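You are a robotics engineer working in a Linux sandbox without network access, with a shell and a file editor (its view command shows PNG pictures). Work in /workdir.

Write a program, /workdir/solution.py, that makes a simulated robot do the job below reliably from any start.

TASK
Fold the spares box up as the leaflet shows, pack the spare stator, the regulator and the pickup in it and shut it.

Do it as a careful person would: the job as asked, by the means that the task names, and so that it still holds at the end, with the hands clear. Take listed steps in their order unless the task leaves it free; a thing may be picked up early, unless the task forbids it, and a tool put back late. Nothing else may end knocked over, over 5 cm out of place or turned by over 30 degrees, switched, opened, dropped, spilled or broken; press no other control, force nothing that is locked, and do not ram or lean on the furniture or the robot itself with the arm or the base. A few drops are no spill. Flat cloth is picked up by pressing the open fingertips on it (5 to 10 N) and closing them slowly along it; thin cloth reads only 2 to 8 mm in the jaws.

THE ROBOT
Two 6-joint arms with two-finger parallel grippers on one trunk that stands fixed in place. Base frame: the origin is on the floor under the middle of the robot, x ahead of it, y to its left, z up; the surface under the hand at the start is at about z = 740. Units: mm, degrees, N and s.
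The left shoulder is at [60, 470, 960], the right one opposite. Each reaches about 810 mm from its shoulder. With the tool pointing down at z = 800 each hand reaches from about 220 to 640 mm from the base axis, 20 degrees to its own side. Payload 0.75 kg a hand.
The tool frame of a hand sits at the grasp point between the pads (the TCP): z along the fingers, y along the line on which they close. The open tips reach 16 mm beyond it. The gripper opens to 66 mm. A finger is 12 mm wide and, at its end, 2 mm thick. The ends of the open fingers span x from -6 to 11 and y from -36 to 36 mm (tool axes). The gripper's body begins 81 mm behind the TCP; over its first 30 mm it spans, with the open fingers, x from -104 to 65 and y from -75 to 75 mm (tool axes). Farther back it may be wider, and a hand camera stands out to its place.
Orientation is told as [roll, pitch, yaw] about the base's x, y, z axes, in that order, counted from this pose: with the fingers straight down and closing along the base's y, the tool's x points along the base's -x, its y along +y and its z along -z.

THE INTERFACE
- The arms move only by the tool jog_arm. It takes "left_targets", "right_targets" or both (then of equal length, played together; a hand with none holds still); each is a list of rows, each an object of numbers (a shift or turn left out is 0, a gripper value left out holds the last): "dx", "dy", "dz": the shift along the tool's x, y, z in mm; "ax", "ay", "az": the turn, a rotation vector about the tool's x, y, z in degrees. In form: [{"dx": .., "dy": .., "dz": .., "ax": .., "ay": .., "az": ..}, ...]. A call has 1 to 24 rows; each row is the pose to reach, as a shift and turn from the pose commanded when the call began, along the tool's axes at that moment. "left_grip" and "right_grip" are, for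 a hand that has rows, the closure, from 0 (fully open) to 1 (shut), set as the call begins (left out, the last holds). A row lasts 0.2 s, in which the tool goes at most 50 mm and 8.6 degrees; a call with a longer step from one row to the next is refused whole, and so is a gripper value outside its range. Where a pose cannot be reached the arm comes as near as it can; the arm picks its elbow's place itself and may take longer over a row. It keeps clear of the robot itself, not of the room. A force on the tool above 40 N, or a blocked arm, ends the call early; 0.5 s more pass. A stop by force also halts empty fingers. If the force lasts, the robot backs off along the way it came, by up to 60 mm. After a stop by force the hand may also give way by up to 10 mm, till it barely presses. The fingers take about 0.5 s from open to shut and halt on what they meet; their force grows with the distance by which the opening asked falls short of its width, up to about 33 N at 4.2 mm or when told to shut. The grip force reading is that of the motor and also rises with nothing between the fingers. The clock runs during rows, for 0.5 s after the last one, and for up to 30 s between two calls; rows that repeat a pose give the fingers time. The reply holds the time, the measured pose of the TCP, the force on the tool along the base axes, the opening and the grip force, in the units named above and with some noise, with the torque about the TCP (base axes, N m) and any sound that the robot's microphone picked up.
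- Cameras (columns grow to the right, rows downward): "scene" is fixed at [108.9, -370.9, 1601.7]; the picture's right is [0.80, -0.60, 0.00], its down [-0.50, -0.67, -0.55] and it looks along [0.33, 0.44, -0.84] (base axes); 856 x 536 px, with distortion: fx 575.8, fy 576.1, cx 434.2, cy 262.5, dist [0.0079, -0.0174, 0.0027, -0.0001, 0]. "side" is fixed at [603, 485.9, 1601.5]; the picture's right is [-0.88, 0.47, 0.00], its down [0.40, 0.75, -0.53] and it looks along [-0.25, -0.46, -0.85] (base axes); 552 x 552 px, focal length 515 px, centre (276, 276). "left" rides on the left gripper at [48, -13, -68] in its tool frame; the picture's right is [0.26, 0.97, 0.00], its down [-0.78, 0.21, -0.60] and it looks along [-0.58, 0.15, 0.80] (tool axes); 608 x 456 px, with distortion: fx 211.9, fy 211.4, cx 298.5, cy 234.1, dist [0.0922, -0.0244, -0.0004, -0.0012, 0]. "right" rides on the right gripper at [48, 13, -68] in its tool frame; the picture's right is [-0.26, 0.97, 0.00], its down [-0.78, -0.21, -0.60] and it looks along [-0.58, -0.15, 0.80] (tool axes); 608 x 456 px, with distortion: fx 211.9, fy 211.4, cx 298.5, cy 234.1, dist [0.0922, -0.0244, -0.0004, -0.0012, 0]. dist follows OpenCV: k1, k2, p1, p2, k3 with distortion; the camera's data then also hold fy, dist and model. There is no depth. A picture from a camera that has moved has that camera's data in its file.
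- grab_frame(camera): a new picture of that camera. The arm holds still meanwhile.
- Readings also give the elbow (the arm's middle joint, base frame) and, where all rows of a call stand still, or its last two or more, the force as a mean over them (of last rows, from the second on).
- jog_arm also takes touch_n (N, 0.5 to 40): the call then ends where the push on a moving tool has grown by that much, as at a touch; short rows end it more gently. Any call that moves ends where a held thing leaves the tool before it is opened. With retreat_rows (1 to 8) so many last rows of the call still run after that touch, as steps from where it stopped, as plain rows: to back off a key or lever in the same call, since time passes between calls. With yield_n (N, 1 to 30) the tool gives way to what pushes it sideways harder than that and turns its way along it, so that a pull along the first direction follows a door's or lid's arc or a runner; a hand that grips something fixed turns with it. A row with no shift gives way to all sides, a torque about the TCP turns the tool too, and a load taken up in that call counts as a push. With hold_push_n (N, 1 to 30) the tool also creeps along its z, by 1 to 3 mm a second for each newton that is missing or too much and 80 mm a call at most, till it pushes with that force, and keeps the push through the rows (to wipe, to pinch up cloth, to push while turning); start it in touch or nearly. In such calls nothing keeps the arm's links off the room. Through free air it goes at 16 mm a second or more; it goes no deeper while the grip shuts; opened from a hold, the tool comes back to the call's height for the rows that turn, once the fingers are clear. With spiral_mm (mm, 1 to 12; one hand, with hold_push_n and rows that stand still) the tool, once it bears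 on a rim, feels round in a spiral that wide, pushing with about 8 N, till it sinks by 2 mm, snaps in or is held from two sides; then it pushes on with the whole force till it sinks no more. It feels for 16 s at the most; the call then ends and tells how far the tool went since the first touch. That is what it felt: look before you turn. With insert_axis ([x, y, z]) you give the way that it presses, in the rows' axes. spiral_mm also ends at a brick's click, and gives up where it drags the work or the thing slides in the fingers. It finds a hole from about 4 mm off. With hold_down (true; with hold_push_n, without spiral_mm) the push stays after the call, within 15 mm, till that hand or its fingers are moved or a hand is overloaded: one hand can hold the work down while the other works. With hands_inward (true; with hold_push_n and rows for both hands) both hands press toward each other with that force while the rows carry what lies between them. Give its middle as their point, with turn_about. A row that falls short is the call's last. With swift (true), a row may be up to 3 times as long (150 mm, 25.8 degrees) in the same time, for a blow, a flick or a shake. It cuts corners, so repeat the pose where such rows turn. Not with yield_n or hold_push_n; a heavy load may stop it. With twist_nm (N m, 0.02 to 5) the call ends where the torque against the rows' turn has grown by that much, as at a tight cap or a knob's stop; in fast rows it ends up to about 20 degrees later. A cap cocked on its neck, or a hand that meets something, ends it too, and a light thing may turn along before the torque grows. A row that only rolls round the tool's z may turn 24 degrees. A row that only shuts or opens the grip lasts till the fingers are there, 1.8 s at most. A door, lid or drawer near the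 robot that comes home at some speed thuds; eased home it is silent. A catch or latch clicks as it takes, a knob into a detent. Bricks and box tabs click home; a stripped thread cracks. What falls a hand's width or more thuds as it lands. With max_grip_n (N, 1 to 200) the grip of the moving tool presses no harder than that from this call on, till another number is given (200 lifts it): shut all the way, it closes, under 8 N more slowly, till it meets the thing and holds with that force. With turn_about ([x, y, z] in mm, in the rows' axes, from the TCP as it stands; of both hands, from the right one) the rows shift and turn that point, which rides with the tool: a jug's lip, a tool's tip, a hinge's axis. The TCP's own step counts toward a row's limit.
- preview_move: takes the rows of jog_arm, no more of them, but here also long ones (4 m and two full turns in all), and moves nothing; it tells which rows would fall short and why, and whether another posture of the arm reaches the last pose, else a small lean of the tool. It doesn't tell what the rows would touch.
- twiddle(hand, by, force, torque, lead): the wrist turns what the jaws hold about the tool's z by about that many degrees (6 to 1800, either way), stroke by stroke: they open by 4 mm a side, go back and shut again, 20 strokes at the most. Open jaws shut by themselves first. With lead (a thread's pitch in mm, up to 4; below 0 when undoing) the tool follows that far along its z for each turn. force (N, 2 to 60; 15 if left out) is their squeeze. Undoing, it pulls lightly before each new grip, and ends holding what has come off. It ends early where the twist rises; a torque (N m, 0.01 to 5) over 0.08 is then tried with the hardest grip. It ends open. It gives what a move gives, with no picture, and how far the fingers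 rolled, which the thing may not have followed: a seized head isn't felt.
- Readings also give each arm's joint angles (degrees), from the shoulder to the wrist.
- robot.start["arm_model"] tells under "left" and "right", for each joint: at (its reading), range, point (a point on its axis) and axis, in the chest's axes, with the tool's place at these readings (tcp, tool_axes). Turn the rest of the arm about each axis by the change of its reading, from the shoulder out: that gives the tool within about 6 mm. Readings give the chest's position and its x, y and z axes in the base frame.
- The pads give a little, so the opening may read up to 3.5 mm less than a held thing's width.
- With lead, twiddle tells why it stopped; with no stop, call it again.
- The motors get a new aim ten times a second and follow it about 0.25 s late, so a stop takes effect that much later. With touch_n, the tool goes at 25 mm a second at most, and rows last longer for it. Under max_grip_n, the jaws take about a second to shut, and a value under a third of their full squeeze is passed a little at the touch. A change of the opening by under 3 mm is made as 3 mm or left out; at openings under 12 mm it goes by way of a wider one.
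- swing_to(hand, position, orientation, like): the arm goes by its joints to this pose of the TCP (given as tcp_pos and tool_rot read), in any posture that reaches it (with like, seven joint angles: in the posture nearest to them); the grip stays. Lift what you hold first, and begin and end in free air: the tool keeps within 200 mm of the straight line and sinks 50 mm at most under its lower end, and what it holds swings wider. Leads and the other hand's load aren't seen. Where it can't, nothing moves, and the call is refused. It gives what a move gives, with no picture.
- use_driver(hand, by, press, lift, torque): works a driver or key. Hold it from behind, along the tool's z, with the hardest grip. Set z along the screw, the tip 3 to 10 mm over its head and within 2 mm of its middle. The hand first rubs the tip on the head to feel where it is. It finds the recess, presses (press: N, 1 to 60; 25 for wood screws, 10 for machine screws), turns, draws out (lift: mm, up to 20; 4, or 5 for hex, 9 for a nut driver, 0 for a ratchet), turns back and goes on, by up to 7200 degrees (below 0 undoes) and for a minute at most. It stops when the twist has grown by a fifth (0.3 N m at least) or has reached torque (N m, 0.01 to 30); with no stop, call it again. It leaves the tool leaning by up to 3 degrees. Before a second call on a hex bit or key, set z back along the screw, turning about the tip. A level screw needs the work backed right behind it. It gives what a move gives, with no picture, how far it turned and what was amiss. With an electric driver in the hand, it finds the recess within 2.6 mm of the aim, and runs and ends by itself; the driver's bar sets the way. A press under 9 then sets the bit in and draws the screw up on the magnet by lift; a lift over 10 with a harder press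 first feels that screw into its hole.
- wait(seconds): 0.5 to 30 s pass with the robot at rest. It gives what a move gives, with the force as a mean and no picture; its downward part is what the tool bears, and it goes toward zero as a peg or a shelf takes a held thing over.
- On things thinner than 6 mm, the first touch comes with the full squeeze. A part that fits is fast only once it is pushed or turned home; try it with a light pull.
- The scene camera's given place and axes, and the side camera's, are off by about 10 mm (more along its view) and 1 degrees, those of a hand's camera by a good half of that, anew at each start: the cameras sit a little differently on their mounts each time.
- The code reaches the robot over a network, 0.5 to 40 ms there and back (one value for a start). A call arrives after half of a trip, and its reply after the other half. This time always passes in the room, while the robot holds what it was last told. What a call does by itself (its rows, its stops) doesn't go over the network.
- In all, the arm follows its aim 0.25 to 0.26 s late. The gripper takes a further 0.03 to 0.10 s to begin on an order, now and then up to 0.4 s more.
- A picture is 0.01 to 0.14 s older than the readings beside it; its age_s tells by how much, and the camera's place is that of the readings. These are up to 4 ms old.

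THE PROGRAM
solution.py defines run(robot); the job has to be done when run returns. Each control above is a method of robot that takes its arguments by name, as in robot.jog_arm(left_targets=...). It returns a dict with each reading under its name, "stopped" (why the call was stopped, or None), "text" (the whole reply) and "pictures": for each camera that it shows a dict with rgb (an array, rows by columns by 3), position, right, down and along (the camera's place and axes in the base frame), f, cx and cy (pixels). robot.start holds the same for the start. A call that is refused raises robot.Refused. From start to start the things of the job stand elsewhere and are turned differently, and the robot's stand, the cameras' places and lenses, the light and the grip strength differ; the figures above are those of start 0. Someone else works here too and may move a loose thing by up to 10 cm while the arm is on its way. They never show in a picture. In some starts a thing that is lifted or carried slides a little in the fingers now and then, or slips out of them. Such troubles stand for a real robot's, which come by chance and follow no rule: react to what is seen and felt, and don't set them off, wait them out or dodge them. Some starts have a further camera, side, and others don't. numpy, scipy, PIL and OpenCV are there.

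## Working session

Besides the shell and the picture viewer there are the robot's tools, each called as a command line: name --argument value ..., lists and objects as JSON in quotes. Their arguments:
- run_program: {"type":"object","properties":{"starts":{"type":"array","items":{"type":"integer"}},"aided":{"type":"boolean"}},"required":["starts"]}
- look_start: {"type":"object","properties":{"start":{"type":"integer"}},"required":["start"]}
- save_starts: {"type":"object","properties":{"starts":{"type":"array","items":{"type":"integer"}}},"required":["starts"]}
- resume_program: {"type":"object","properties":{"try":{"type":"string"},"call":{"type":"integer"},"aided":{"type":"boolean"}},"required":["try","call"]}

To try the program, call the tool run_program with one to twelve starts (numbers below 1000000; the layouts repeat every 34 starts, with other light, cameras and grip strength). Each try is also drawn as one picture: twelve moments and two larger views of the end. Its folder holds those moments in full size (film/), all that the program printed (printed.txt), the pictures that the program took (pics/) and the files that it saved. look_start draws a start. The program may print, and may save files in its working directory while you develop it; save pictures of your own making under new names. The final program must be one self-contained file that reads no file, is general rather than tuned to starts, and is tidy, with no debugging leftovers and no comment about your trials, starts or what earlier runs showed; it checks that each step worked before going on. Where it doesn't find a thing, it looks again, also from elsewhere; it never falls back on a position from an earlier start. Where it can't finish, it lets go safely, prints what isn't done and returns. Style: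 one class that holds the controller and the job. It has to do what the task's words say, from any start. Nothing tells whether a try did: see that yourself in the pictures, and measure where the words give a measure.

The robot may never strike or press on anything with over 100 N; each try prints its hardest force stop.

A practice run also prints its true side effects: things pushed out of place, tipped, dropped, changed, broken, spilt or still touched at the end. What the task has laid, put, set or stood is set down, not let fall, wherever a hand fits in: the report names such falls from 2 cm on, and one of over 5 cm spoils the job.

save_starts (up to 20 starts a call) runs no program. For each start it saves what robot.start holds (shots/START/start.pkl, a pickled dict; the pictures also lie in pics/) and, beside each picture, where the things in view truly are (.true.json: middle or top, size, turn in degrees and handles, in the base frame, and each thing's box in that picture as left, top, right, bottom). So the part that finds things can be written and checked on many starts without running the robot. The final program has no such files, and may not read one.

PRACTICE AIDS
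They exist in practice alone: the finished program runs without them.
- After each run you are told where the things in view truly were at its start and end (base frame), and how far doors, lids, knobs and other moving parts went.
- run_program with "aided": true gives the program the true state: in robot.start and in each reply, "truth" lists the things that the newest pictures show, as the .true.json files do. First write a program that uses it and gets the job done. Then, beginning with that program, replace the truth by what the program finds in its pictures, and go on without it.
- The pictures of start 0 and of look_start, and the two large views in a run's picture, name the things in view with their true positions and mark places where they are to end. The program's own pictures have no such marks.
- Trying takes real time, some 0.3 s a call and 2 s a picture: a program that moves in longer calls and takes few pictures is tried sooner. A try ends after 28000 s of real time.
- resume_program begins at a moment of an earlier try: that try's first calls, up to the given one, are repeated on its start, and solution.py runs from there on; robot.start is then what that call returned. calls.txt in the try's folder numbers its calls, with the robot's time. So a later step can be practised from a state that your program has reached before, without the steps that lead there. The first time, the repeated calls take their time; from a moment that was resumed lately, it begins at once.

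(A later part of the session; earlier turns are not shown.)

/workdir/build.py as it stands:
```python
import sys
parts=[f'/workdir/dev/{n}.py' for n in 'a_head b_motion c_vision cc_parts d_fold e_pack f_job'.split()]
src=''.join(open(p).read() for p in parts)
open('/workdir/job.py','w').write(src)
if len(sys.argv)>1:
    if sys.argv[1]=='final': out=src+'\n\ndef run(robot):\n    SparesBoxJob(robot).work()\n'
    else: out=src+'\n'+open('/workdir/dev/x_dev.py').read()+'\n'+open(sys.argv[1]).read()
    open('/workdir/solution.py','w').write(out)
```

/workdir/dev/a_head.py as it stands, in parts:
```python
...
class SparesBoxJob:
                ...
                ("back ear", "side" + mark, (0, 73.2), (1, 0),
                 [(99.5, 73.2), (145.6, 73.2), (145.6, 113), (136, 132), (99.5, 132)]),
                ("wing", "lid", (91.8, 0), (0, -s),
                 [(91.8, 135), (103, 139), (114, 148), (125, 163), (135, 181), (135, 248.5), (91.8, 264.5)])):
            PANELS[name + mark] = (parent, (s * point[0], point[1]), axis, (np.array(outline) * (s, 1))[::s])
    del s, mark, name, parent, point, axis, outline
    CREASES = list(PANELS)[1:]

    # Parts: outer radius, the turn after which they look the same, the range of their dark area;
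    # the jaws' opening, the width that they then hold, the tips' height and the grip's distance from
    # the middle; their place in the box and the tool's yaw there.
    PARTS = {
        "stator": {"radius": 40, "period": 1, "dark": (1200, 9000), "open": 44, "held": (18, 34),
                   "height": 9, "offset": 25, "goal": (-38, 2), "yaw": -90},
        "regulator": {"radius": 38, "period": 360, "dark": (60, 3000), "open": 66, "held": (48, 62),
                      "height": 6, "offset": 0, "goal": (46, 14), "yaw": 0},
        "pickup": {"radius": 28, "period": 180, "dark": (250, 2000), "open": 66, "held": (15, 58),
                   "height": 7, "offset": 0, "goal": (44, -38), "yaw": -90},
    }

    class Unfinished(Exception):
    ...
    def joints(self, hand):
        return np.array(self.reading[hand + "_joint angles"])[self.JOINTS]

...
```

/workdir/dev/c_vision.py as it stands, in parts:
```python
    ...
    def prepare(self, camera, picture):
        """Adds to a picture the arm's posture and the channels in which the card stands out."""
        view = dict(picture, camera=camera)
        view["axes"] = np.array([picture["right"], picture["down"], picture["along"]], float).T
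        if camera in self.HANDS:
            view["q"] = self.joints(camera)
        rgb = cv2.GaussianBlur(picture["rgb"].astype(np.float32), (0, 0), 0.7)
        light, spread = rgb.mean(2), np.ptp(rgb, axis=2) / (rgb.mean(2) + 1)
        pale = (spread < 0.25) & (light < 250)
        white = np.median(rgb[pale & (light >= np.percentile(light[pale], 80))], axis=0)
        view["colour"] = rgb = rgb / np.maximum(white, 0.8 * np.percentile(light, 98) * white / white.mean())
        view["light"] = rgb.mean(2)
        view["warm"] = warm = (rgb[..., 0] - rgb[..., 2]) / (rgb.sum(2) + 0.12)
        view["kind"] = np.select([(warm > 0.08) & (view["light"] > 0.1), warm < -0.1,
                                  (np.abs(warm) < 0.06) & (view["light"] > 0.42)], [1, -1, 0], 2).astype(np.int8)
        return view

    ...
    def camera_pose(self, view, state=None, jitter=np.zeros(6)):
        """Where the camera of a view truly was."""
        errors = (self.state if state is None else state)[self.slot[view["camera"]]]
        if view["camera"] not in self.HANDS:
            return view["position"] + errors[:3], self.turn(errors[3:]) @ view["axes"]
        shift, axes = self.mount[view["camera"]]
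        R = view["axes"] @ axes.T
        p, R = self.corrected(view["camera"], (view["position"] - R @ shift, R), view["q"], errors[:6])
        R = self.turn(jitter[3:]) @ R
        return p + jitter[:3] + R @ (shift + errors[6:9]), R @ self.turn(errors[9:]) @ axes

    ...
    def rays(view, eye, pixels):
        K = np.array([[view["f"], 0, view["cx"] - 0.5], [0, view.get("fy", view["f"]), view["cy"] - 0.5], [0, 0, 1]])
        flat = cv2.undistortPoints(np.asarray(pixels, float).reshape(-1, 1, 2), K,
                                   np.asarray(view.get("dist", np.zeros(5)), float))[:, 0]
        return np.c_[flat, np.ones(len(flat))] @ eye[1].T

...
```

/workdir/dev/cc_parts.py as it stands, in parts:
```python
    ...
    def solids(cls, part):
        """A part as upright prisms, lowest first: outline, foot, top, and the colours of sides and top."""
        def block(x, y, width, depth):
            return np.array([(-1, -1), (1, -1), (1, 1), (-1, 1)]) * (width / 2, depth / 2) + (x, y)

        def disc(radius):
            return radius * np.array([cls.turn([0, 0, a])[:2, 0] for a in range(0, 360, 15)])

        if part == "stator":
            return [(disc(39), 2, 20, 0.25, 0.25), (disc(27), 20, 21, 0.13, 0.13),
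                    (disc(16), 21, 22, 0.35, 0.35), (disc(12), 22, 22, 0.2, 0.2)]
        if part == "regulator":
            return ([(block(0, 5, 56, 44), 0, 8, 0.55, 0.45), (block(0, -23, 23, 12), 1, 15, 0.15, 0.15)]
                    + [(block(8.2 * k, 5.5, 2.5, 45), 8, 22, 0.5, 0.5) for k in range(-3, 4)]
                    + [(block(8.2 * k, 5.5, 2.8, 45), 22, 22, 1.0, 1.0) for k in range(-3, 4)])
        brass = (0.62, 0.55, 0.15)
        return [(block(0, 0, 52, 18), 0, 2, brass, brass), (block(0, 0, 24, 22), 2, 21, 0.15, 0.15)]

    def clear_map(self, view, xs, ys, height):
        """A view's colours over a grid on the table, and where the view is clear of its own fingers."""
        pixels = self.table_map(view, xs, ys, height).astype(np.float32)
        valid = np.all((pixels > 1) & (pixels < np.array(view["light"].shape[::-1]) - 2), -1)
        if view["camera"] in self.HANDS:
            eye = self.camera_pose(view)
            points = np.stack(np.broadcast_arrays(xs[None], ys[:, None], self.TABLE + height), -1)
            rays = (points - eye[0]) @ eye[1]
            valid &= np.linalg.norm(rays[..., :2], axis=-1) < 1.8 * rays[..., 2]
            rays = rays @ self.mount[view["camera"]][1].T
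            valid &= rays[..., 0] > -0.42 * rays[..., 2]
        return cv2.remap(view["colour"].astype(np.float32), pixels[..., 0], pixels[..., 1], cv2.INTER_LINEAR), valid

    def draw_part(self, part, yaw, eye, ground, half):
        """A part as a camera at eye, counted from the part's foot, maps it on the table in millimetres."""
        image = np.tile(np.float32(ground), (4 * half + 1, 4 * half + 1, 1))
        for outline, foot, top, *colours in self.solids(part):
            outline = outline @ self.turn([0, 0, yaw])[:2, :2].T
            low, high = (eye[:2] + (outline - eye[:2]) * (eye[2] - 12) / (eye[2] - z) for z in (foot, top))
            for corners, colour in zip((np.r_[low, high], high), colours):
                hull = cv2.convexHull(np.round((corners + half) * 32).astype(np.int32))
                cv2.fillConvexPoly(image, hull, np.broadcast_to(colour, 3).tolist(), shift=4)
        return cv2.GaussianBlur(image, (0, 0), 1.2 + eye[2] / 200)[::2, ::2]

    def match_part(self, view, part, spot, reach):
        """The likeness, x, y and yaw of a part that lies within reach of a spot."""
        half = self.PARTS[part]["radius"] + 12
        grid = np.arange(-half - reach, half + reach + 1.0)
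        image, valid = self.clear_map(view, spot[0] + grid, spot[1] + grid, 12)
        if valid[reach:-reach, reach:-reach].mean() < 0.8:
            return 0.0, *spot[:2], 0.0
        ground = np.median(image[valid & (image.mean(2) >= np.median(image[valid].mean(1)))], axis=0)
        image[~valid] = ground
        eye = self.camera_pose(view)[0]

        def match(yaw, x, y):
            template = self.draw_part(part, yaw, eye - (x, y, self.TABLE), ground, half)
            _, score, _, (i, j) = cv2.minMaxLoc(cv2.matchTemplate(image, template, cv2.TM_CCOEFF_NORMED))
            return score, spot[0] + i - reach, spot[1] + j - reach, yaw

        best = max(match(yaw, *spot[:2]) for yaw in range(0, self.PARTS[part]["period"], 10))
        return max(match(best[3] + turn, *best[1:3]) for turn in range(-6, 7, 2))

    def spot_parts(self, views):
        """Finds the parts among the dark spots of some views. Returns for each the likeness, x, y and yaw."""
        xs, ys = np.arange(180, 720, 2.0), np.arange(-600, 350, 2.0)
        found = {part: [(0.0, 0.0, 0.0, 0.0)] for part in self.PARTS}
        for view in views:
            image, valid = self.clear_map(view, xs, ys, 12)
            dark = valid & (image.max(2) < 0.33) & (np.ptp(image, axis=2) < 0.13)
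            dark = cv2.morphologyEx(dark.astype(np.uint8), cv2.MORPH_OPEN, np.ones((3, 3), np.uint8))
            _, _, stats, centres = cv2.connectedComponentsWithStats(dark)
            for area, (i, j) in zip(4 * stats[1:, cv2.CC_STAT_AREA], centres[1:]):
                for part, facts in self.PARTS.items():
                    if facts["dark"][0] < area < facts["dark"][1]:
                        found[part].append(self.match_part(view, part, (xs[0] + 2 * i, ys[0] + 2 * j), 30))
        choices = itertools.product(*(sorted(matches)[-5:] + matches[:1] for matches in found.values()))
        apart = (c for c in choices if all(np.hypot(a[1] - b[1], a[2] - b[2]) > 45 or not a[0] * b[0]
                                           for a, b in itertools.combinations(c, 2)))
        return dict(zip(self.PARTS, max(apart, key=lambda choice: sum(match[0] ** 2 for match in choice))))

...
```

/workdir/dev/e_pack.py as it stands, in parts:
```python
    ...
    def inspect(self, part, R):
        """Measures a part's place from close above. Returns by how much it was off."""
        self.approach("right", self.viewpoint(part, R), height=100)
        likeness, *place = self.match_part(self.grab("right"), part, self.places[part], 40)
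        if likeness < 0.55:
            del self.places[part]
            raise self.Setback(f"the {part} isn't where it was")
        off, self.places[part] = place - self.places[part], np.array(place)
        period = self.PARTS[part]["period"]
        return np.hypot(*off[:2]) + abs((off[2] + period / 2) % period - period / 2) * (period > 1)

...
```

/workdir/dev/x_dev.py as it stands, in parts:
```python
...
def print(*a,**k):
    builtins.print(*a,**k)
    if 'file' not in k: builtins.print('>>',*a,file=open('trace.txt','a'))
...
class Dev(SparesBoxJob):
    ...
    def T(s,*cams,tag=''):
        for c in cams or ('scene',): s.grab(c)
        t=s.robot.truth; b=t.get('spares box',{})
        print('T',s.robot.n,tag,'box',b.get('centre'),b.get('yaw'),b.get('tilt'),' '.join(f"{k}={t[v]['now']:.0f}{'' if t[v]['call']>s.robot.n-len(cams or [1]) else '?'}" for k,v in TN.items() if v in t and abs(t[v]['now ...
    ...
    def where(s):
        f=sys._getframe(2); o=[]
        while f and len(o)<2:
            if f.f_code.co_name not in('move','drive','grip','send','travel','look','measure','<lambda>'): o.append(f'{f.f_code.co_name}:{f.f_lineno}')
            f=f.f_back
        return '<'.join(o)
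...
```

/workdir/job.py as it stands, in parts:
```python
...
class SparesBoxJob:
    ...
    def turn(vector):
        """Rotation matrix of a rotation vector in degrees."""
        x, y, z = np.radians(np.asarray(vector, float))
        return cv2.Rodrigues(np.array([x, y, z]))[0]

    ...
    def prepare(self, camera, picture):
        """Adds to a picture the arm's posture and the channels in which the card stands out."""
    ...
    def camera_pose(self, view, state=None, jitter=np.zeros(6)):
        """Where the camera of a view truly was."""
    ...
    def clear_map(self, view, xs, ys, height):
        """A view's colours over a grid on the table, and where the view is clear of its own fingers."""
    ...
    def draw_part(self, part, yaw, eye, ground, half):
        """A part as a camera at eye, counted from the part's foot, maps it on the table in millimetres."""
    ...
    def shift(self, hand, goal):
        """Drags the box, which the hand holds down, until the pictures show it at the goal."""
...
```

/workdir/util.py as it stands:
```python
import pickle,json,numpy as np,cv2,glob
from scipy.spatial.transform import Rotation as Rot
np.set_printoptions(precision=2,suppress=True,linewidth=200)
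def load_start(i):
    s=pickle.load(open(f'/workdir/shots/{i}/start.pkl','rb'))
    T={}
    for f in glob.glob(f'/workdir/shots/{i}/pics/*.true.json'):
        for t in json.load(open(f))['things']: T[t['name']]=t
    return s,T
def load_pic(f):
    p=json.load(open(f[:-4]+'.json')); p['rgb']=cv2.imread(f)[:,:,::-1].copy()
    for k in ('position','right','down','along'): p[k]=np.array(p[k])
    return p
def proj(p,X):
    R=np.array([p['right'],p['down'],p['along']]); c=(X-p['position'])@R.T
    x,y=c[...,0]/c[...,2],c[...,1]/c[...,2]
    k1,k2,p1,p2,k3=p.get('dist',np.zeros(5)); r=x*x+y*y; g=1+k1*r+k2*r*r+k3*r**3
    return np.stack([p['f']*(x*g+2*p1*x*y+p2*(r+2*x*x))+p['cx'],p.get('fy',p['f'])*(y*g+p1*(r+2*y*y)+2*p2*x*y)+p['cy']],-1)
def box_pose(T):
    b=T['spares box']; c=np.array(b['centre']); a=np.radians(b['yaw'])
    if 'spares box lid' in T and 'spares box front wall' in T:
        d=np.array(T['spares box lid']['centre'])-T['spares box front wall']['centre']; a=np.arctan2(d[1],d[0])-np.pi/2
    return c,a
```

View /workdir/leaf.png

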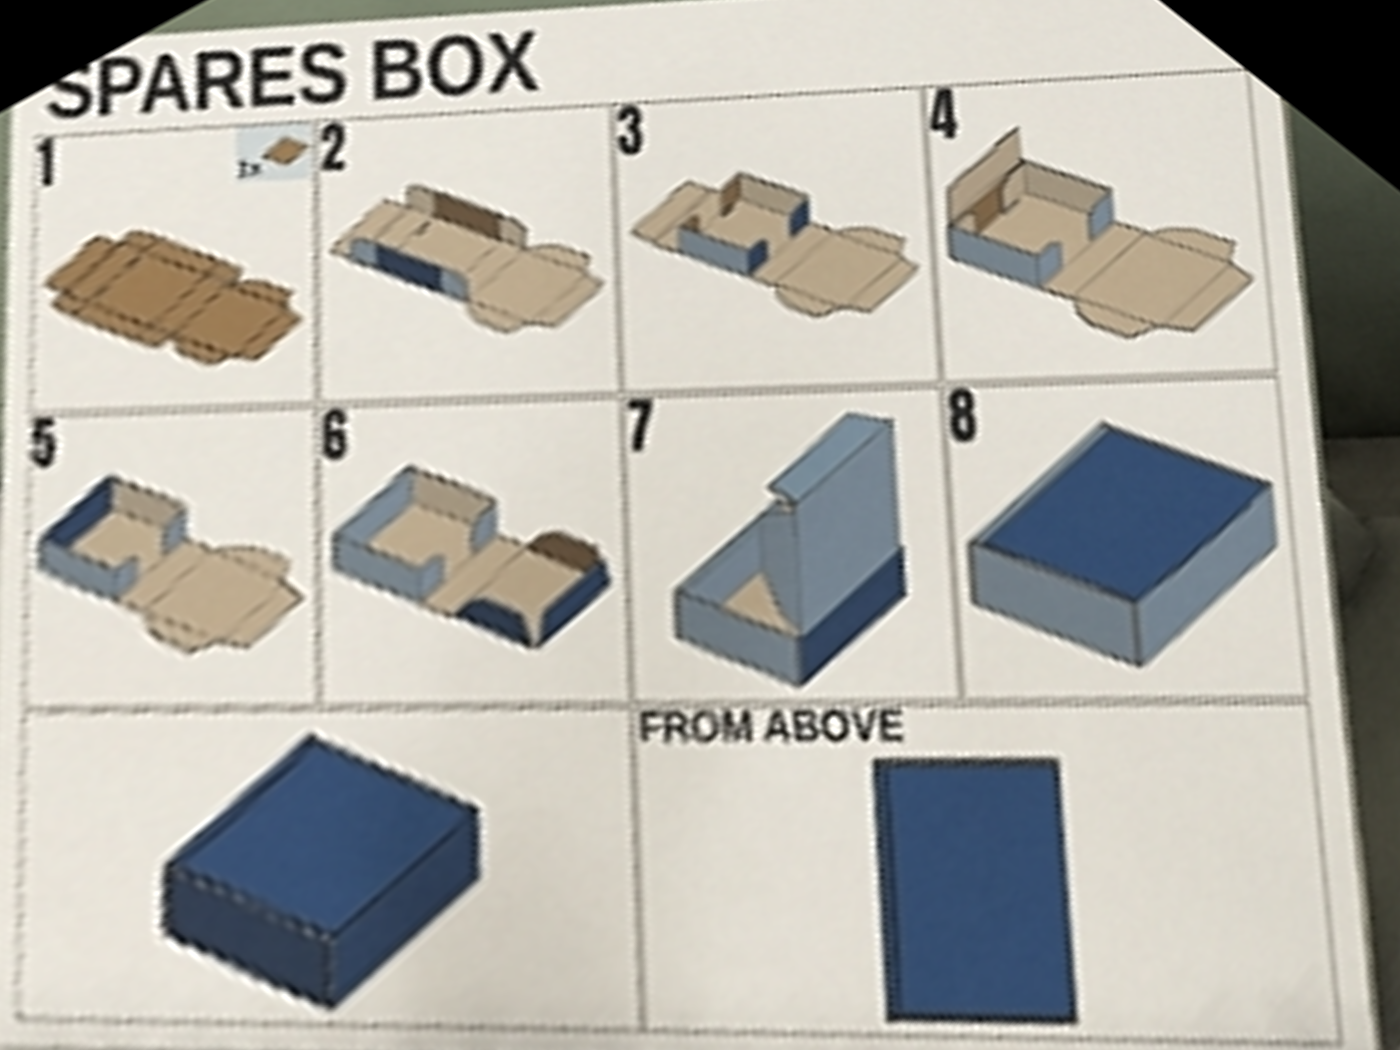

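```bash
cd /workdir; cat t20.py | head -40; cat > lg.py <<'E'
import pickle,cv2,numpy as np,glob,sys,importlib
import job
np.set_printoptions(precision=2,suppress=True,linewidth=200)
def load(run):
    d=sorted(glob.glob(f'/workdir/runs/{run}*'))[-1] if '/' not in run else run
    log,views,dd=pickle.load(open(d+'/log.pkl','rb'))
    j=job.SparesBoxJob.__new__(job.SparesBoxJob); j.__dict__.update(dd)
    return j,log,views
def view(j,rec):
    n,w,state,cov,truth,widths=rec
    p=dict(w); p['rgb']=cv2.imdecode(w['rgb'],1); q=p.get('q')
    v=j.prepare(p['camera'],p)
    if q is not None: v['q']=q
    j.state=state.copy(); j.cov=cov.copy()
    return v
def survey_views(j,views):
    return [r for r in views if r[1]['camera']=='right' and abs(r[1]['position'][2]-1038)<25 and abs(r[1]['right'][0])>.8]
E
cat > t22.py <<'E'
from lg import *
ims=[]
for run in sys.argv[1:]:
    j,log,views=load(run)
    recs=survey_views(j,views); print(run,[r[0] for r in recs],j.edge)
    xs,ys=np.arange(100,720,2.0),np.arange(-600,200,2.0)
    row=[]
    for r in recs[:4]:
        v=view(j,r); im,valid=j.clear_map(v,xs,ys,12)
        o=np.clip(im*220,0,255).astype(np.uint8)[:,:,::-1].copy(); o[~valid]//=2; o[~valid,2]+=40
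        dark=valid & (im.max(2) < 0.33) & (np.ptp(im, axis=2) < 0.13)
        o[dark,1]=140
        row.append(o)
    ims.append(np.hstack(row))
cv2.imwrite('m.png',np.vstack(ims))
E
python3 t22.py 046_start0 046_start5 046_start17
```

```text
from util import *
import job,time,sys
class R: pass
N={'stator':'spare stator','regulator':'regulator','pickup':'pickup'}
for i in range(34):
    s,T=load_start(i); r=R(); r.start=s; j=job.SparesBoxJob(r); t=time.time()
    V=[j.prepare(k,s['pictures'][k]) for k in ('scene','side','right')]
    f=j.spot_parts(V); o=''
    for k,m in f.items():
        c=T[N[k]]; p=max(j.PARTS[k]['period'],2); d=np.hypot(m[1]-c['centre'][0],m[2]-c['centre'][1])
        o+=f"  {m[0]:.2f} {d:4.0f}{'!' if d>45 else ' '}{(m[3]-c['yaw']+p/2)%p-p/2:4.0f} |"
    print(i,o,round(time.time()-t,1))
046_start0 [33, 35, 37, 39, 41, 43, 45, 47, 49] 202.0
046_start5 [33, 35, 37, 39, 41, 43, 45, 47, 49] 204.0
046_start17 [33, 35, 37, 39, 41, 43, 45, 47, 49, 51, 53, 55, 57, 59] 234.0
```

View /workdir/m.png

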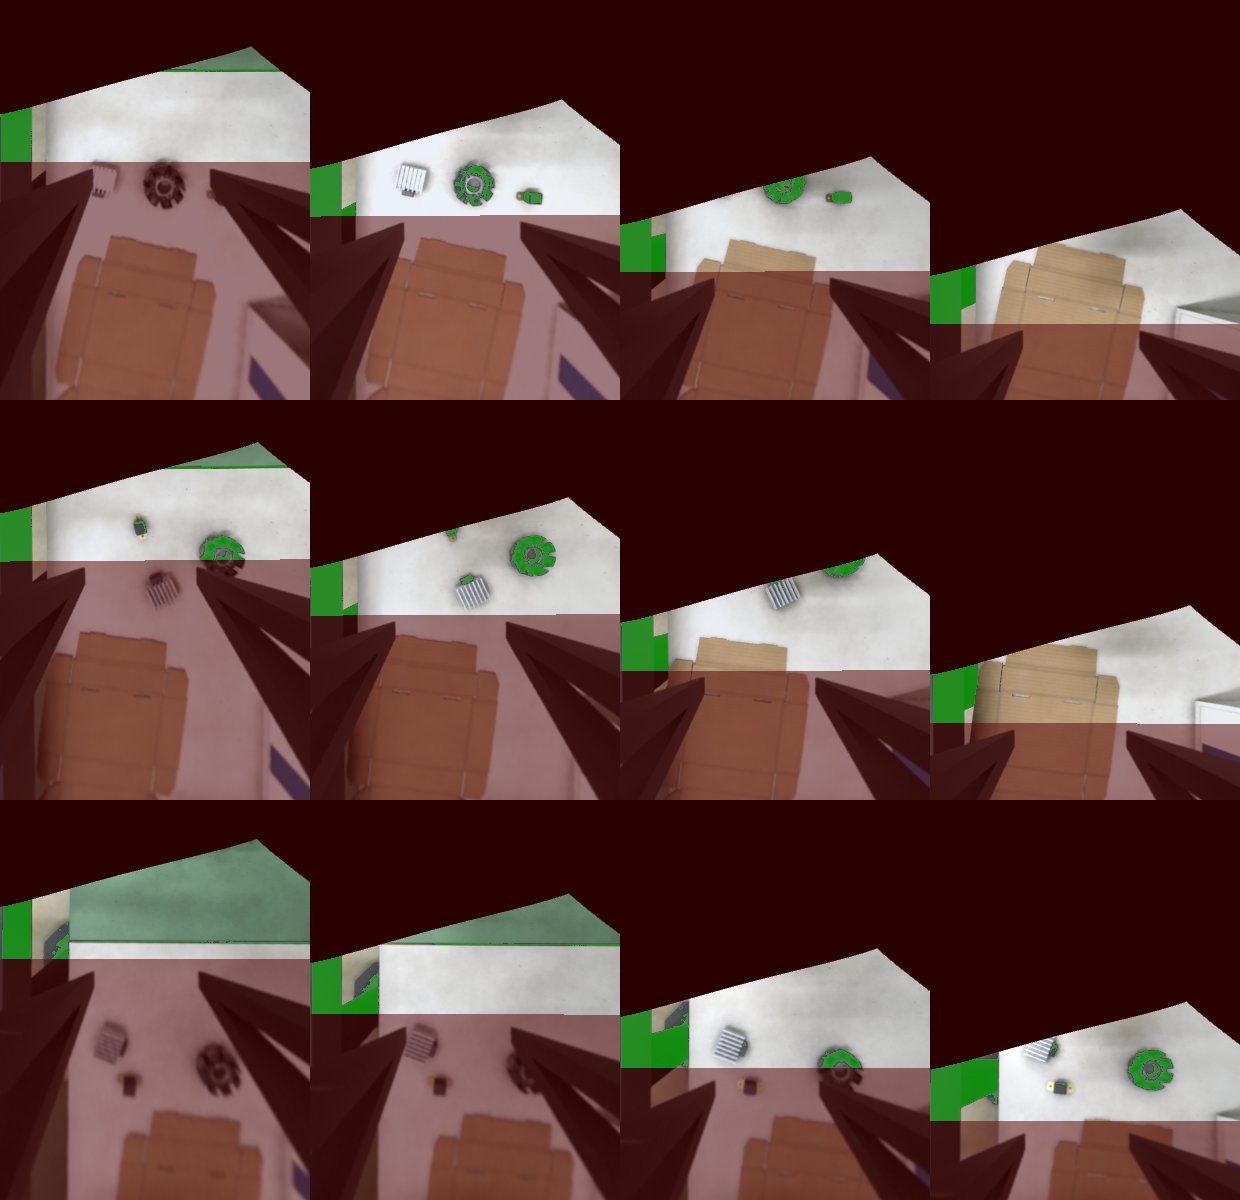

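```bash
cd /workdir; python3 - <<'E'
import re
p='dev/cc_parts.py'; s=open(p).read()
s=s.replace('''            rays = rays @ self.mount[view["camera"]][1].T
            valid &= rays[..., 0] > -0.42 * rays[..., 2]
''','''            shift, axes = self.mount[view["camera"]]
            x, y, z = np.moveaxis(rays @ axes.T, -1, 0)
            passes_at = shift[1] + y / np.maximum(z / 86, -x / 78)
            valid &= (x > -0.42 * z) | (np.abs(passes_at) < view["width"] / 2 - 5)
''')
a=s.index('            dark = valid & (image.max(2) < 0.33)'); b=s.index('        choices = itertools.product')
s=s[:a]+'''            light = np.where(valid, image.max(2), np.median(image.max(2)[valid]))
            ground = cv2.medianBlur(np.clip(200 * light, 0, 255).astype(np.uint8), 71) / 200
            dark = cv2.GaussianBlur(np.clip(0.85 - light / (ground + 0.01), 0, 1) * (ground > 0.4), (0, 0), 6)
            peaks = np.argwhere((dark == cv2.dilate(dark, np.ones((25, 25)))) & (dark > 0.05) & valid)
            for j, i in sorted(peaks, key=lambda peak: -dark[tuple(peak)])[:8]:
                for part in self.PARTS:
                    found[part].append(self.match_part(view, part, (xs[i], ys[j]), 24))
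'''+s[b:]
s=s.replace('xs, ys = np.arange(180, 720, 2.0)','xs, ys = np.arange(200, 720, 2.0)')
open(p,'w').write(s)
p='dev/c_vision.py'; s=open(p).read()
s=s.replace('''            view["q"] = self.joints(camera)
''','''            view["q"], view["width"] = self.joints(camera), self.reading[camera + "_width"]
''')
open(p,'w').write(s)
p='dev/a_head.py'; s=open(p).read()
s=re.sub(r' "dark": \(\d+, \d+\),','',s).replace('the same, the range of their dark area;','the same;')
open(p,'w').write(s)
p='lg.py'; s=open(p).read()
s=s.replace("if q is not None: v['q']=q","if q is not None: v['q']=q; v['width']=widths[p['camera']]")
open(p,'w').write(s)
E
python3 build.py; cat > t22.py <<'E'
from lg import *
import time
N={'stator':'spare stator','regulator':'regulator','pickup':'pickup'}
ims=[]
for run in sys.argv[1:]:
    j,log,views=load(run)
    recs=survey_views(j,views)[:5]; T=recs[-1][4]
    V=[view(j,r) for r in recs]; M=[]
    om=j.match_part
    def mp(v,part,spot,reach):
        m=om(v,part,spot,reach); c=T[N[part]]['centre']; M.append((part,m[0],np.hypot(m[1]-c[0],m[2]-c[1]),m[1],m[2])); return m
    j.match_part=mp; t=time.time(); f=j.spot_parts(V); print(run,len(M)//3,round(time.time()-t,1))
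    for k,m in f.items():
        c=T[N[k]]; p=max(j.PARTS[k]['period'],2)
        print('  ',k,f"{m[0]:.2f} err {m[1]-c['centre'][0]:.0f},{m[2]-c['centre'][1]:.0f},{(m[3]-c['yaw']+p/2)%p-p/2:.0f}",'true',np.array(sorted(x[1] for x in M if x[0]==k and x[2]<15)),'false',[(round(x[1],2),int(x[3]),int(x[4])) for x in sorted((x for x in M if x[0]==k and x[2]>=15),key=lambda x:-x[1])[:3]])
    xs,ys=np.arange(100,720,2.0),np.arange(-600,200,2.0)
    row=[]
    for v in V[:4]:
        im,valid=j.clear_map(v,xs,ys,12)
        o=np.clip(im*220,0,255).astype(np.uint8)[:,:,::-1].copy(); o[~valid]//=2; o[~valid,2]+=40
        row.append(o)
    ims.append(np.hstack(row))
cv2.imwrite('m.png',np.vstack(ims[:2]))
E
python3 t22.py 046_start0 046_start5 046_start17
```

```text
046_start0 16 4.1
   stator 0.88 err 0,0,-1 true [0.86 0.86 0.88 0.88] false [(0.67, 616, 372), (0.63, 620, 372), (0.6, 532, -227)]
   regulator 0.60 err 311,610,-116 true [0.54] false [(0.7, 550, -201), (0.68, 547, -224), (0.6, 613, 372)]
   pickup 0.97 err -2,-2,-2 true [0.   0.93 0.97] false [(0.72, 619, 162), (0.59, 604, 372), (0.57, 408, -216)]
046_start5 27 3.8
   stator 0.89 err 3,-6,0 true [0.89] false [(0.78, 396, 259), (0.75, 421, -230), (0.7, 423, -223)]
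   regulator 0.84 err 0,-6,0 true [0.   0.8  0.84] false [(0.7, 386, -338), (0.65, 543, -308), (0.62, 683, 372)]
   pickup 0.92 err 1,-6,0 true [0.   0.92] false [(0.7, 694, -3), (0.68, 670, 363), (0.68, 413, -240)]
046_start17 30 6.0
   stator 0.91 err -1,1,-1 true [0.9  0.91] false [(0.76, 326, -112), (0.73, 329, -119), (0.67, 196, -45)]
   regulator 0.83 err -1,-1,-1 true [0.75 0.77 0.81 0.83] false [(0.78, 359, -18), (0.76, 360, -14), (0.71, 365, -13)]
   pickup 0.95 err -3,-5,3 true [0.85 0.87 0.89 0.94 0.95] false [(0.82, 346, -100), (0.75, 345, -98), (0.67, 336, -98)]
```

View /workdir/m.png

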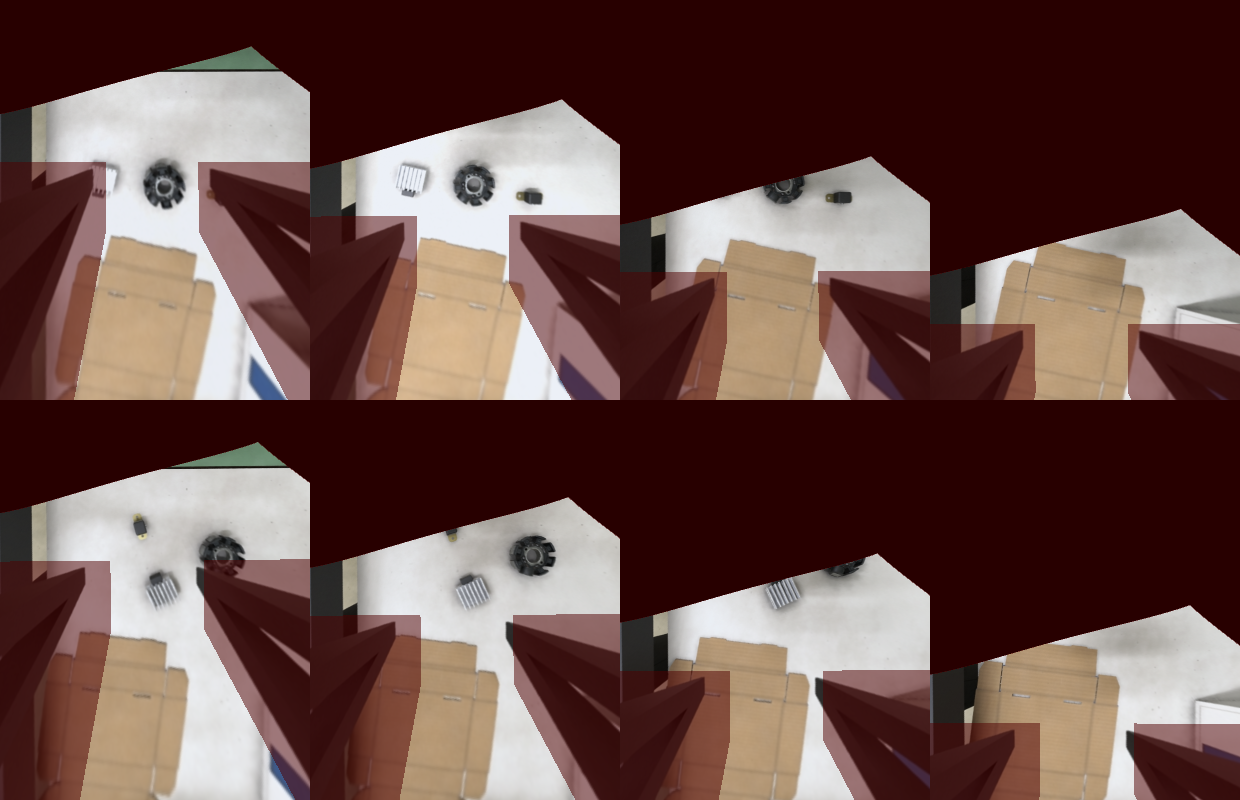

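```bash
cd /workdir; python3 - <<'E'
p='dev/cc_parts.py'; s=open(p).read()
s=s.replace('''            valid &= np.linalg.norm(rays[..., :2], axis=-1) < 1.8 * rays[..., 2]
            shift, axes = self.mount[view["camera"]]
            x, y, z = np.moveaxis(rays @ axes.T, -1, 0)
            passes_at = shift[1] + y / np.maximum(z / 86, -x / 78)
            valid &= (x > -0.42 * z) | (np.abs(passes_at) < view["width"] / 2 - 5)
''','''            valid &= np.linalg.norm(rays[..., :2], axis=-1) < 1.8 * rays[..., 2]
            (shift, axes), errors = self.mount[view["camera"]], self.state[self.slot[view["camera"]][6:]]
            x, y, z = np.moveaxis(rays @ (self.turn(errors[3:]) @ axes).T, -1, 0)
            ahead, beside, behind = shift + errors[:3] - (11, 0, self.TIP)
            passes_at = beside + y / np.maximum(z / -behind, -x / (ahead + 30))
            valid &= (x * behind < z * ahead) | (np.abs(passes_at) < view["width"] / 2 - 2) & (x > -1.3 * z)
''')
s=s.replace('''            dark = cv2.GaussianBlur(np.clip(0.85 - light / (ground + 0.01), 0, 1) * (ground > 0.4), (0, 0), 6)
            peaks = np.argwhere((dark == cv2.dilate(dark, np.ones((25, 25)))) & (dark > 0.05) & valid)
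''','''            dark = cv2.GaussianBlur(np.clip(0.88 - light / (ground + 0.01), 0, 0.25) * (ground > 0.4), (0, 0), 7)
            peaks = np.argwhere((dark == cv2.dilate(dark, np.ones((25, 25)))) & (dark > 0.025) & valid)
''')
s=s.replace('''            _, score, _, (i, j) = cv2.minMaxLoc(cv2.matchTemplate(image, template, cv2.TM_CCOEFF_NORMED))
''','''            scores = [cv2.matchTemplate(a, b, cv2.TM_CCOEFF_NORMED) for a, b in ((image, template), (fine, detail(template)))]
            _, score, _, (i, j) = cv2.minMaxLoc((scores[0] + scores[1]) / 2)
            patch = image[j:j + len(template), i:i + len(template)]
            score -= 0.3 * max(0, abs(np.log(patch.std((0, 1)).mean() / template.std((0, 1)).mean() + 0.01)) - 0.3)
''')
s=s.replace('''        def match(yaw, x, y):
''','''        def detail(picture):
            return picture - cv2.GaussianBlur(picture, (0, 0), 5)

        def match(yaw, x, y):
''')
s=s.replace('''        best = max(match(yaw, *spot[:2])''','''        fine = detail(image)
        best = max(match(yaw, *spot[:2])''')
open(p,'w').write(s)
E
python3 build.py; python3 t22.py 046_start0 046_start5 046_start17
```

```text
046_start0 21 6.6
   stator 0.70 err 0,1,-1 true [0.65 0.7 ] false [(np.float32(0.37), 741, 13), (np.float32(0.33), 540, -232), (np.float32(0.17), 520, -211)]
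   regulator 0.40 err -2,-2,-2 true [0.23 0.38 0.4 ] false [(0.46, 532, -204), (0.43, 542, -223), (0.38, 731, 19)]
   pickup 0.89 err -3,-1,0 true [0.88 0.89] false [(np.float32(0.46), 694, 28), (np.float32(0.4), 469, -80), (np.float32(0.39), 472, -79)]
046_start5 28 7.4
   stator 0.68 err 4,-5,0 true [0.44 0.68] false [(np.float32(0.3), 393, 255), (np.float32(0.28), 418, -222), (np.float32(0.23), 417, -221)]
   regulator 0.76 err 1,-5,-2 true [0.   0.75 0.76] false [(0.5, 379, -362), (0.37, 403, 267), (np.float32(0.37), 742, -11)]
   pickup 0.78 err 0,-5,2 true [0.   0.78] false [(np.float32(0.49), 694, -2), (np.float32(0.4), 413, -248), (np.float32(0.37), 460, -44)]
046_start17 38 15.4
   stator 0.73 err -1,2,-1 true [0.46 0.71 0.73] false [(0.48, 195, -44), (np.float32(0.42), 194, -100), (0.41, 196, -71)]
   regulator 0.79 err -3,-2,1 true [0.68 0.76 0.76 0.79] false [(0.5, 376, -22), (0.48, 376, -22), (0.46, 362, -12)]
   pickup 0.84 err -3,-3,1 true [0.   0.67 0.71 0.78 0.84] false [(np.float32(0.51), 728, 30), (0.5, 702, -320), (np.float32(0.5), 348, -98)]
```

```bash
cd /workdir; cat > t23.py <<'E'
from lg import *
N={'stator':'spare stator','regulator':'regulator','pickup':'pickup'}
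rows=[]
for run in sys.argv[2:]:
    j,log,views=load(run); row=[]
    part=sys.argv[1]
    for r in views:
        if r[1]['camera']!='right' or N[part] not in r[4] or r[0]<30: continue
        v=view(j,r); c=r[4][N[part]]
        if c['call']!=r[0]: continue
        m=j.match_part(v,part,c['centre'][:2],12)
        if m[0]==0: continue
        g=np.arange(-50,51.); im,valid=j.clear_map(v,m[1]+g,m[2]+g,12)
        t=j.draw_part(part,c['yaw'],j.camera_pose(v)[0]-(m[1],m[2],740),np.median(im[valid],axis=0),50)
        o=cv2.resize(np.clip(np.vstack([im,t])*220,0,255).astype(np.uint8)[:,:,::-1],None,fx=1.7,fy=1.7)
        cv2.putText(o,f'{r[0]} {m[0]:.2f}',(2,14),0,.5,(0,0,255),1); row.append(o)
        if len(row)==8: break
    row+=[0*row[0]]*(8-len(row)); rows.append(np.hstack(row))
cv2.imwrite('m.png',np.vstack(rows))
E
python3 t23.py regulator 046_start0 046_start5 046_start17
```

```text
(no output)
```

View /workdir/m.png

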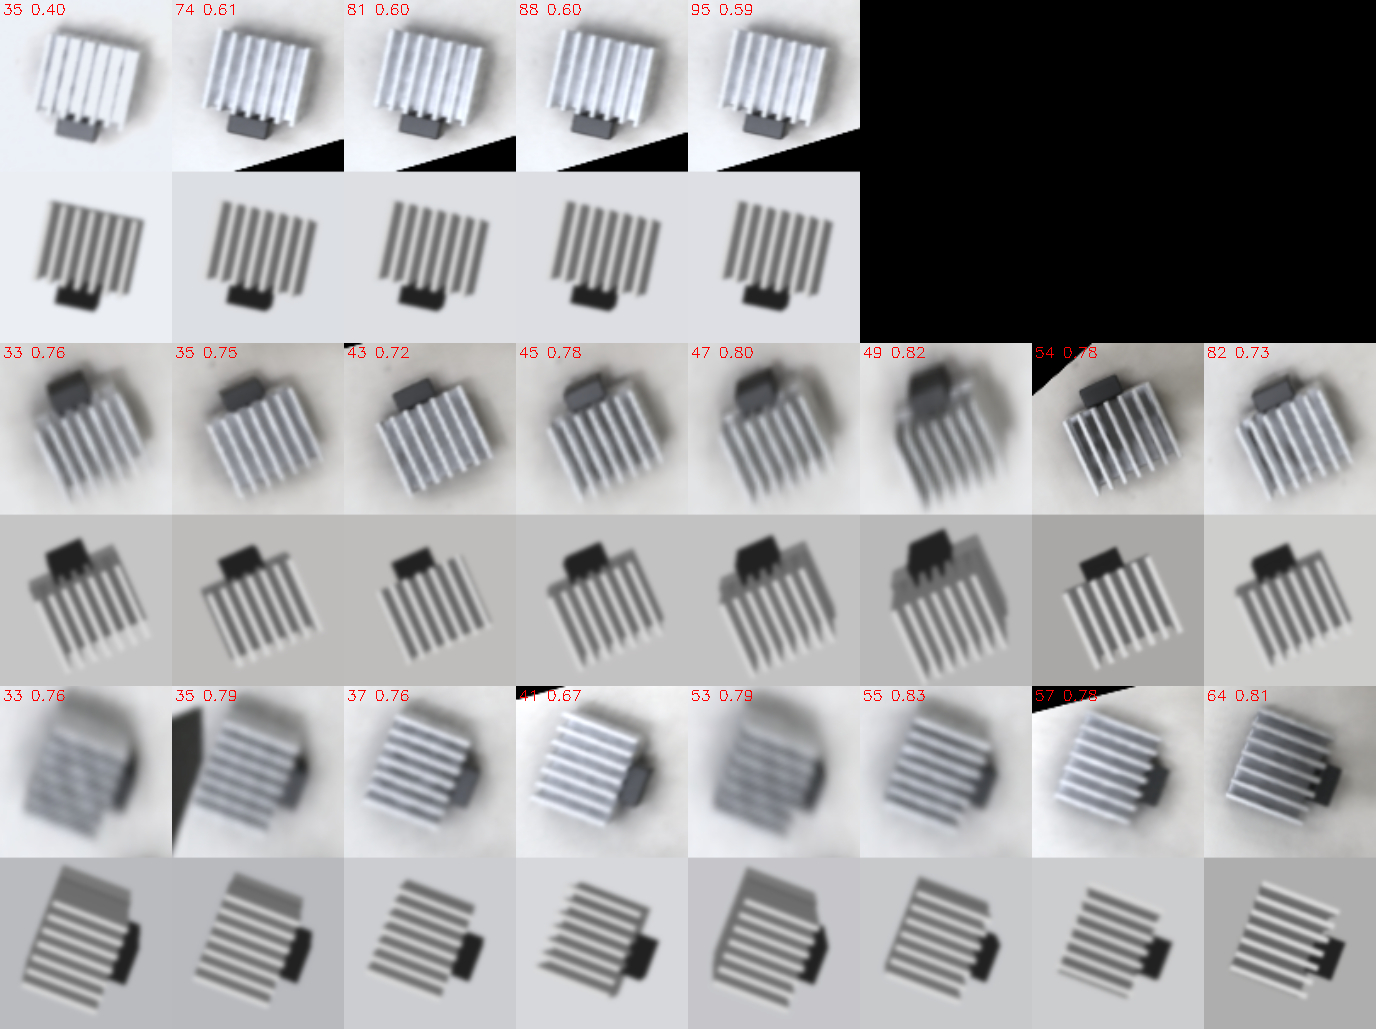

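```bash
cd /workdir; python3 - <<'E'
p='dev/cc_parts.py'; s=open(p).read()
a=s.index('    def draw_part'); b=s.index('    def spot_parts')
s=s[:a]+'''    def draw_part(self, part, yaw, shine, eye, ground, half):
        """A part with its shadow as a camera at eye, counted from the part's foot, maps it on the table."""
        def fill(corners, colour):
            hull = cv2.convexHull(np.round((corners + half) * 32).astype(np.int32))
            cv2.fillConvexPoly(image, hull, np.broadcast_to(colour, 3).tolist(), shift=4)

        def seen(outline, z):
            return eye[:2] + (outline @ turn - eye[:2]) * (eye[2] - 12) / (eye[2] - z)

        image, turn = np.tile(np.float32(ground), (4 * half + 1, 4 * half + 1, 1)), self.turn([0, 0, -yaw])[:2, :2]
        solids = self.solids(part)
        fill(seen(solids[0][0] * 1.1, 0) if part != "pickup" else seen(solids[1][0], 0), 0.5 * ground)
        image = cv2.blur(cv2.blur(image, (25, 25)), (25, 25))
        for outline, foot, top, *colours in solids:
            for corners, colour in zip((np.r_[seen(outline, foot), seen(outline, top)], seen(outline, top)), colours):
                fill(corners, np.minimum(shine * np.array(colour), 1.05))
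        return cv2.GaussianBlur(image, (0, 0), 0.8 + eye @ eye / eye[2] / 170)[::2, ::2]

    def match_part(self, view, part, spot, reach):
        """The likeness, x, y and yaw of a part that lies within reach of a spot."""
        half = self.PARTS[part]["radius"] + 12
        grid = np.arange(-half - reach, half + reach + 1.0)
        image, valid = self.clear_map(view, spot[0] + grid, spot[1] + grid, 12)
        if valid[reach:-reach, reach:-reach].mean() < 0.8:
            return 0.0, *spot[:2], 0.0
        ground = np.median(image[valid & (image.mean(2) >= np.median(image[valid].mean(1)))], axis=0)
        image[~valid] = ground
        eye = self.camera_pose(view)[0]

        def with_detail(picture):
            return picture, picture - cv2.GaussianBlur(picture, (0, 0), 5)

        def match(x, y, yaw, shine):
            template = self.draw_part(part, yaw, shine, eye - (x, y, self.TABLE), ground, half)
            scores = [cv2.matchTemplate(*pair, cv2.TM_CCOEFF_NORMED) for pair in zip(layers, with_detail(template))]
            _, score, _, (i, j) = cv2.minMaxLoc(sum(scores) / 2)
            contrast = image[j:j + len(template), i:i + len(template)].std((0, 1)).mean() / template.std((0, 1)).mean()
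            score -= 0.3 * max(0, abs(np.log(contrast + 0.01)) - 0.3)
            return float(score), spot[0] + i - reach, spot[1] + j - reach, yaw

        layers = with_detail(image)
        _, x, y, yaw = max(match(*spot[:2], yaw, 1.25) for yaw in range(0, self.PARTS[part]["period"], 10))
        turns = range(-6, 7, 2) if self.PARTS[part]["period"] > 1 else [0]
        return max(match(x, y, yaw + turn, shine) for turn in turns for shine in (0.9, 1.25, 1.7))

'''+s[b:]
open(p,'w').write(s)
E
sed -i "s/j.draw_part(part,c\['yaw'\],/j.draw_part(part,c['yaw'],1.25,/" t23.py; python3 build.py; python3 t22.py 046_start0 046_start5 046_start17; python3 t23.py regulator 046_start0 046_start5; cp m.png m2.png;  python3 t23.py stator 046_start5; cp m.png m3.png; python3 t23.py pickup 046_start5; python3 -c "
import cv2,numpy as np
cv2.imwrite('m.png',cv2.resize(np.vstack([cv2.imread(f) for f in ('m2.png','m3.png','m.png')]),None,fx=.7,fy=.7,interpolation=cv2.INTER_AREA))"
```

```text
046_start0 21 9.1
   stator 0.73 err 0,1,-1 true [0.69 0.73] false [(0.43, 741, 12), (0.38, 540, -232), (0.25, 520, -211)]
   regulator 0.76 err -3,0,-2 true [0.35 0.58 0.76] false [(0.49, 547, -222), (0.49, 543, -223), (0.48, 740, 21)]
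   pickup 0.90 err -1,-1,0 true [0.9 0.9] false [(0.47, 695, 28), (0.4, 472, -79), (0.39, 470, -79)]
046_start5 28 10.4
   stator 0.73 err 5,-5,0 true [0.45 0.73] false [(0.39, 430, -233), (0.36, 392, 257), (0.33, 424, -224)]
   regulator 0.84 err 1,-4,0 true [0.   0.84 0.84] false [(0.49, 379, -362), (0.49, 403, 266), (0.43, 445, -35)]
   pickup 0.81 err 0,-4,0 true [0.   0.81] false [(0.5, 694, -2), (0.43, 413, -247), (0.42, 459, -44)]
046_start17 38 20.8
   stator 0.75 err 0,2,-1 true [0.47 0.75 0.75] false [(0.47, 194, -44), (0.44, 329, -121), (0.4, 330, -120)]
   regulator 0.87 err -4,-4,1 true [0.78 0.83 0.84 0.87] false [(0.58, 359, -8), (0.56, 376, -22), (0.56, 376, -22)]
   pickup 0.89 err -3,-3,1 true [0.   0.76 0.8  0.81 0.89] false [(0.54, 730, 30), (0.51, 349, -98), (0.48, 702, -320)]
```

View /workdir/m.png

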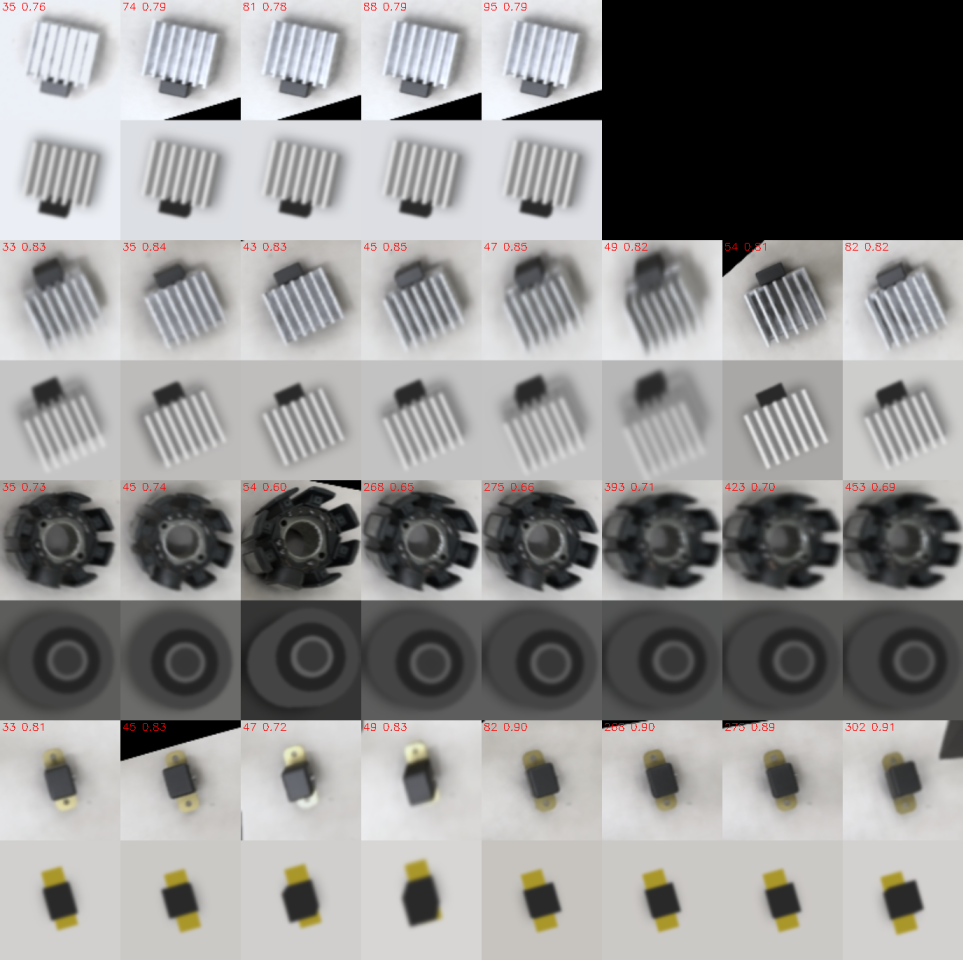

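```bash
cd /workdir; python3 - <<'E'
p='dev/cc_parts.py'; s=open(p).read()
s=s.replace('''            return [(disc(39), 2, 20, 0.25, 0.25), (disc(27), 20, 21, 0.13, 0.13),
                    (disc(16), 21, 22, 0.35, 0.35), (disc(12), 22, 22, 0.2, 0.2)]
''','''            poles = [block(30, 0, 16, 21) @ cls.turn([0, 0, a])[:2, :2] for a in range(0, 360, 45)]
            return ([(disc(29), 2, 19, 0.13, 0.13)] + [(pole, 2, 19, 0.16, 0.2) for pole in poles]
                    + [(disc(17), 21, 22, 0.33, 0.33), (disc(12), 22, 22, 0.22, 0.22)])
''')
s=s.replace('''        fill(seen(solids[0][0] * 1.1, 0) if part != "pickup" else seen(solids[1][0], 0), 0.5 * ground)
''','''        fill(seen(np.vstack([solid[0] for solid in solids if solid[2] > 5]), 0), 0.5 * ground)
''')
s=s.replace('''        turns = range(-6, 7, 2) if self.PARTS[part]["period"] > 1 else [0]
        return max(match(x, y, yaw + turn, shine) for turn in turns for shine in (0.9, 1.25, 1.7))
''','''        return max(match(x, y, yaw + turn, shine) for turn in range(-6, 7, 2) for shine in (0.9, 1.25, 1.7))
''')
open(p,'w').write(s)
p='dev/a_head.py'; s=open(p).read()
s=s.replace('"period": 1,','"period": 45,')
open(p,'w').write(s)
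p='dev/e_pack.py'; s=open(p).read()
s=s.replace("* (period > 1)","* (period > 90)")
open(p,'w').write(s)
E
python3 build.py; python3 t22.py 046_start0 046_start5 046_start17 | grep -E "stator|046"; sed -i 's/np.median(im\[valid\],axis=0)/np.percentile(im[valid],85,axis=0)/' t23.py; python3 t23.py stator 046_start5 046_start17
```

```text
046_start0 21 11.2
   stator 0.77 err 0,1,1 true [0.73 0.77] false [(0.43, 540, -232), (0.42, 741, 14), (0.27, 543, -232)]
046_start5 28 13.7
   stator 0.76 err 6,-5,0 true [0.47 0.76] false [(0.38, 394, 258), (0.37, 418, -222), (0.32, 418, -220)]
046_start17 38 26.4
   stator 0.80 err 0,2,2 true [0.5  0.79 0.8 ] false [(0.46, 317, -120), (0.46, 196, -45), (0.4, 194, -100)]
```

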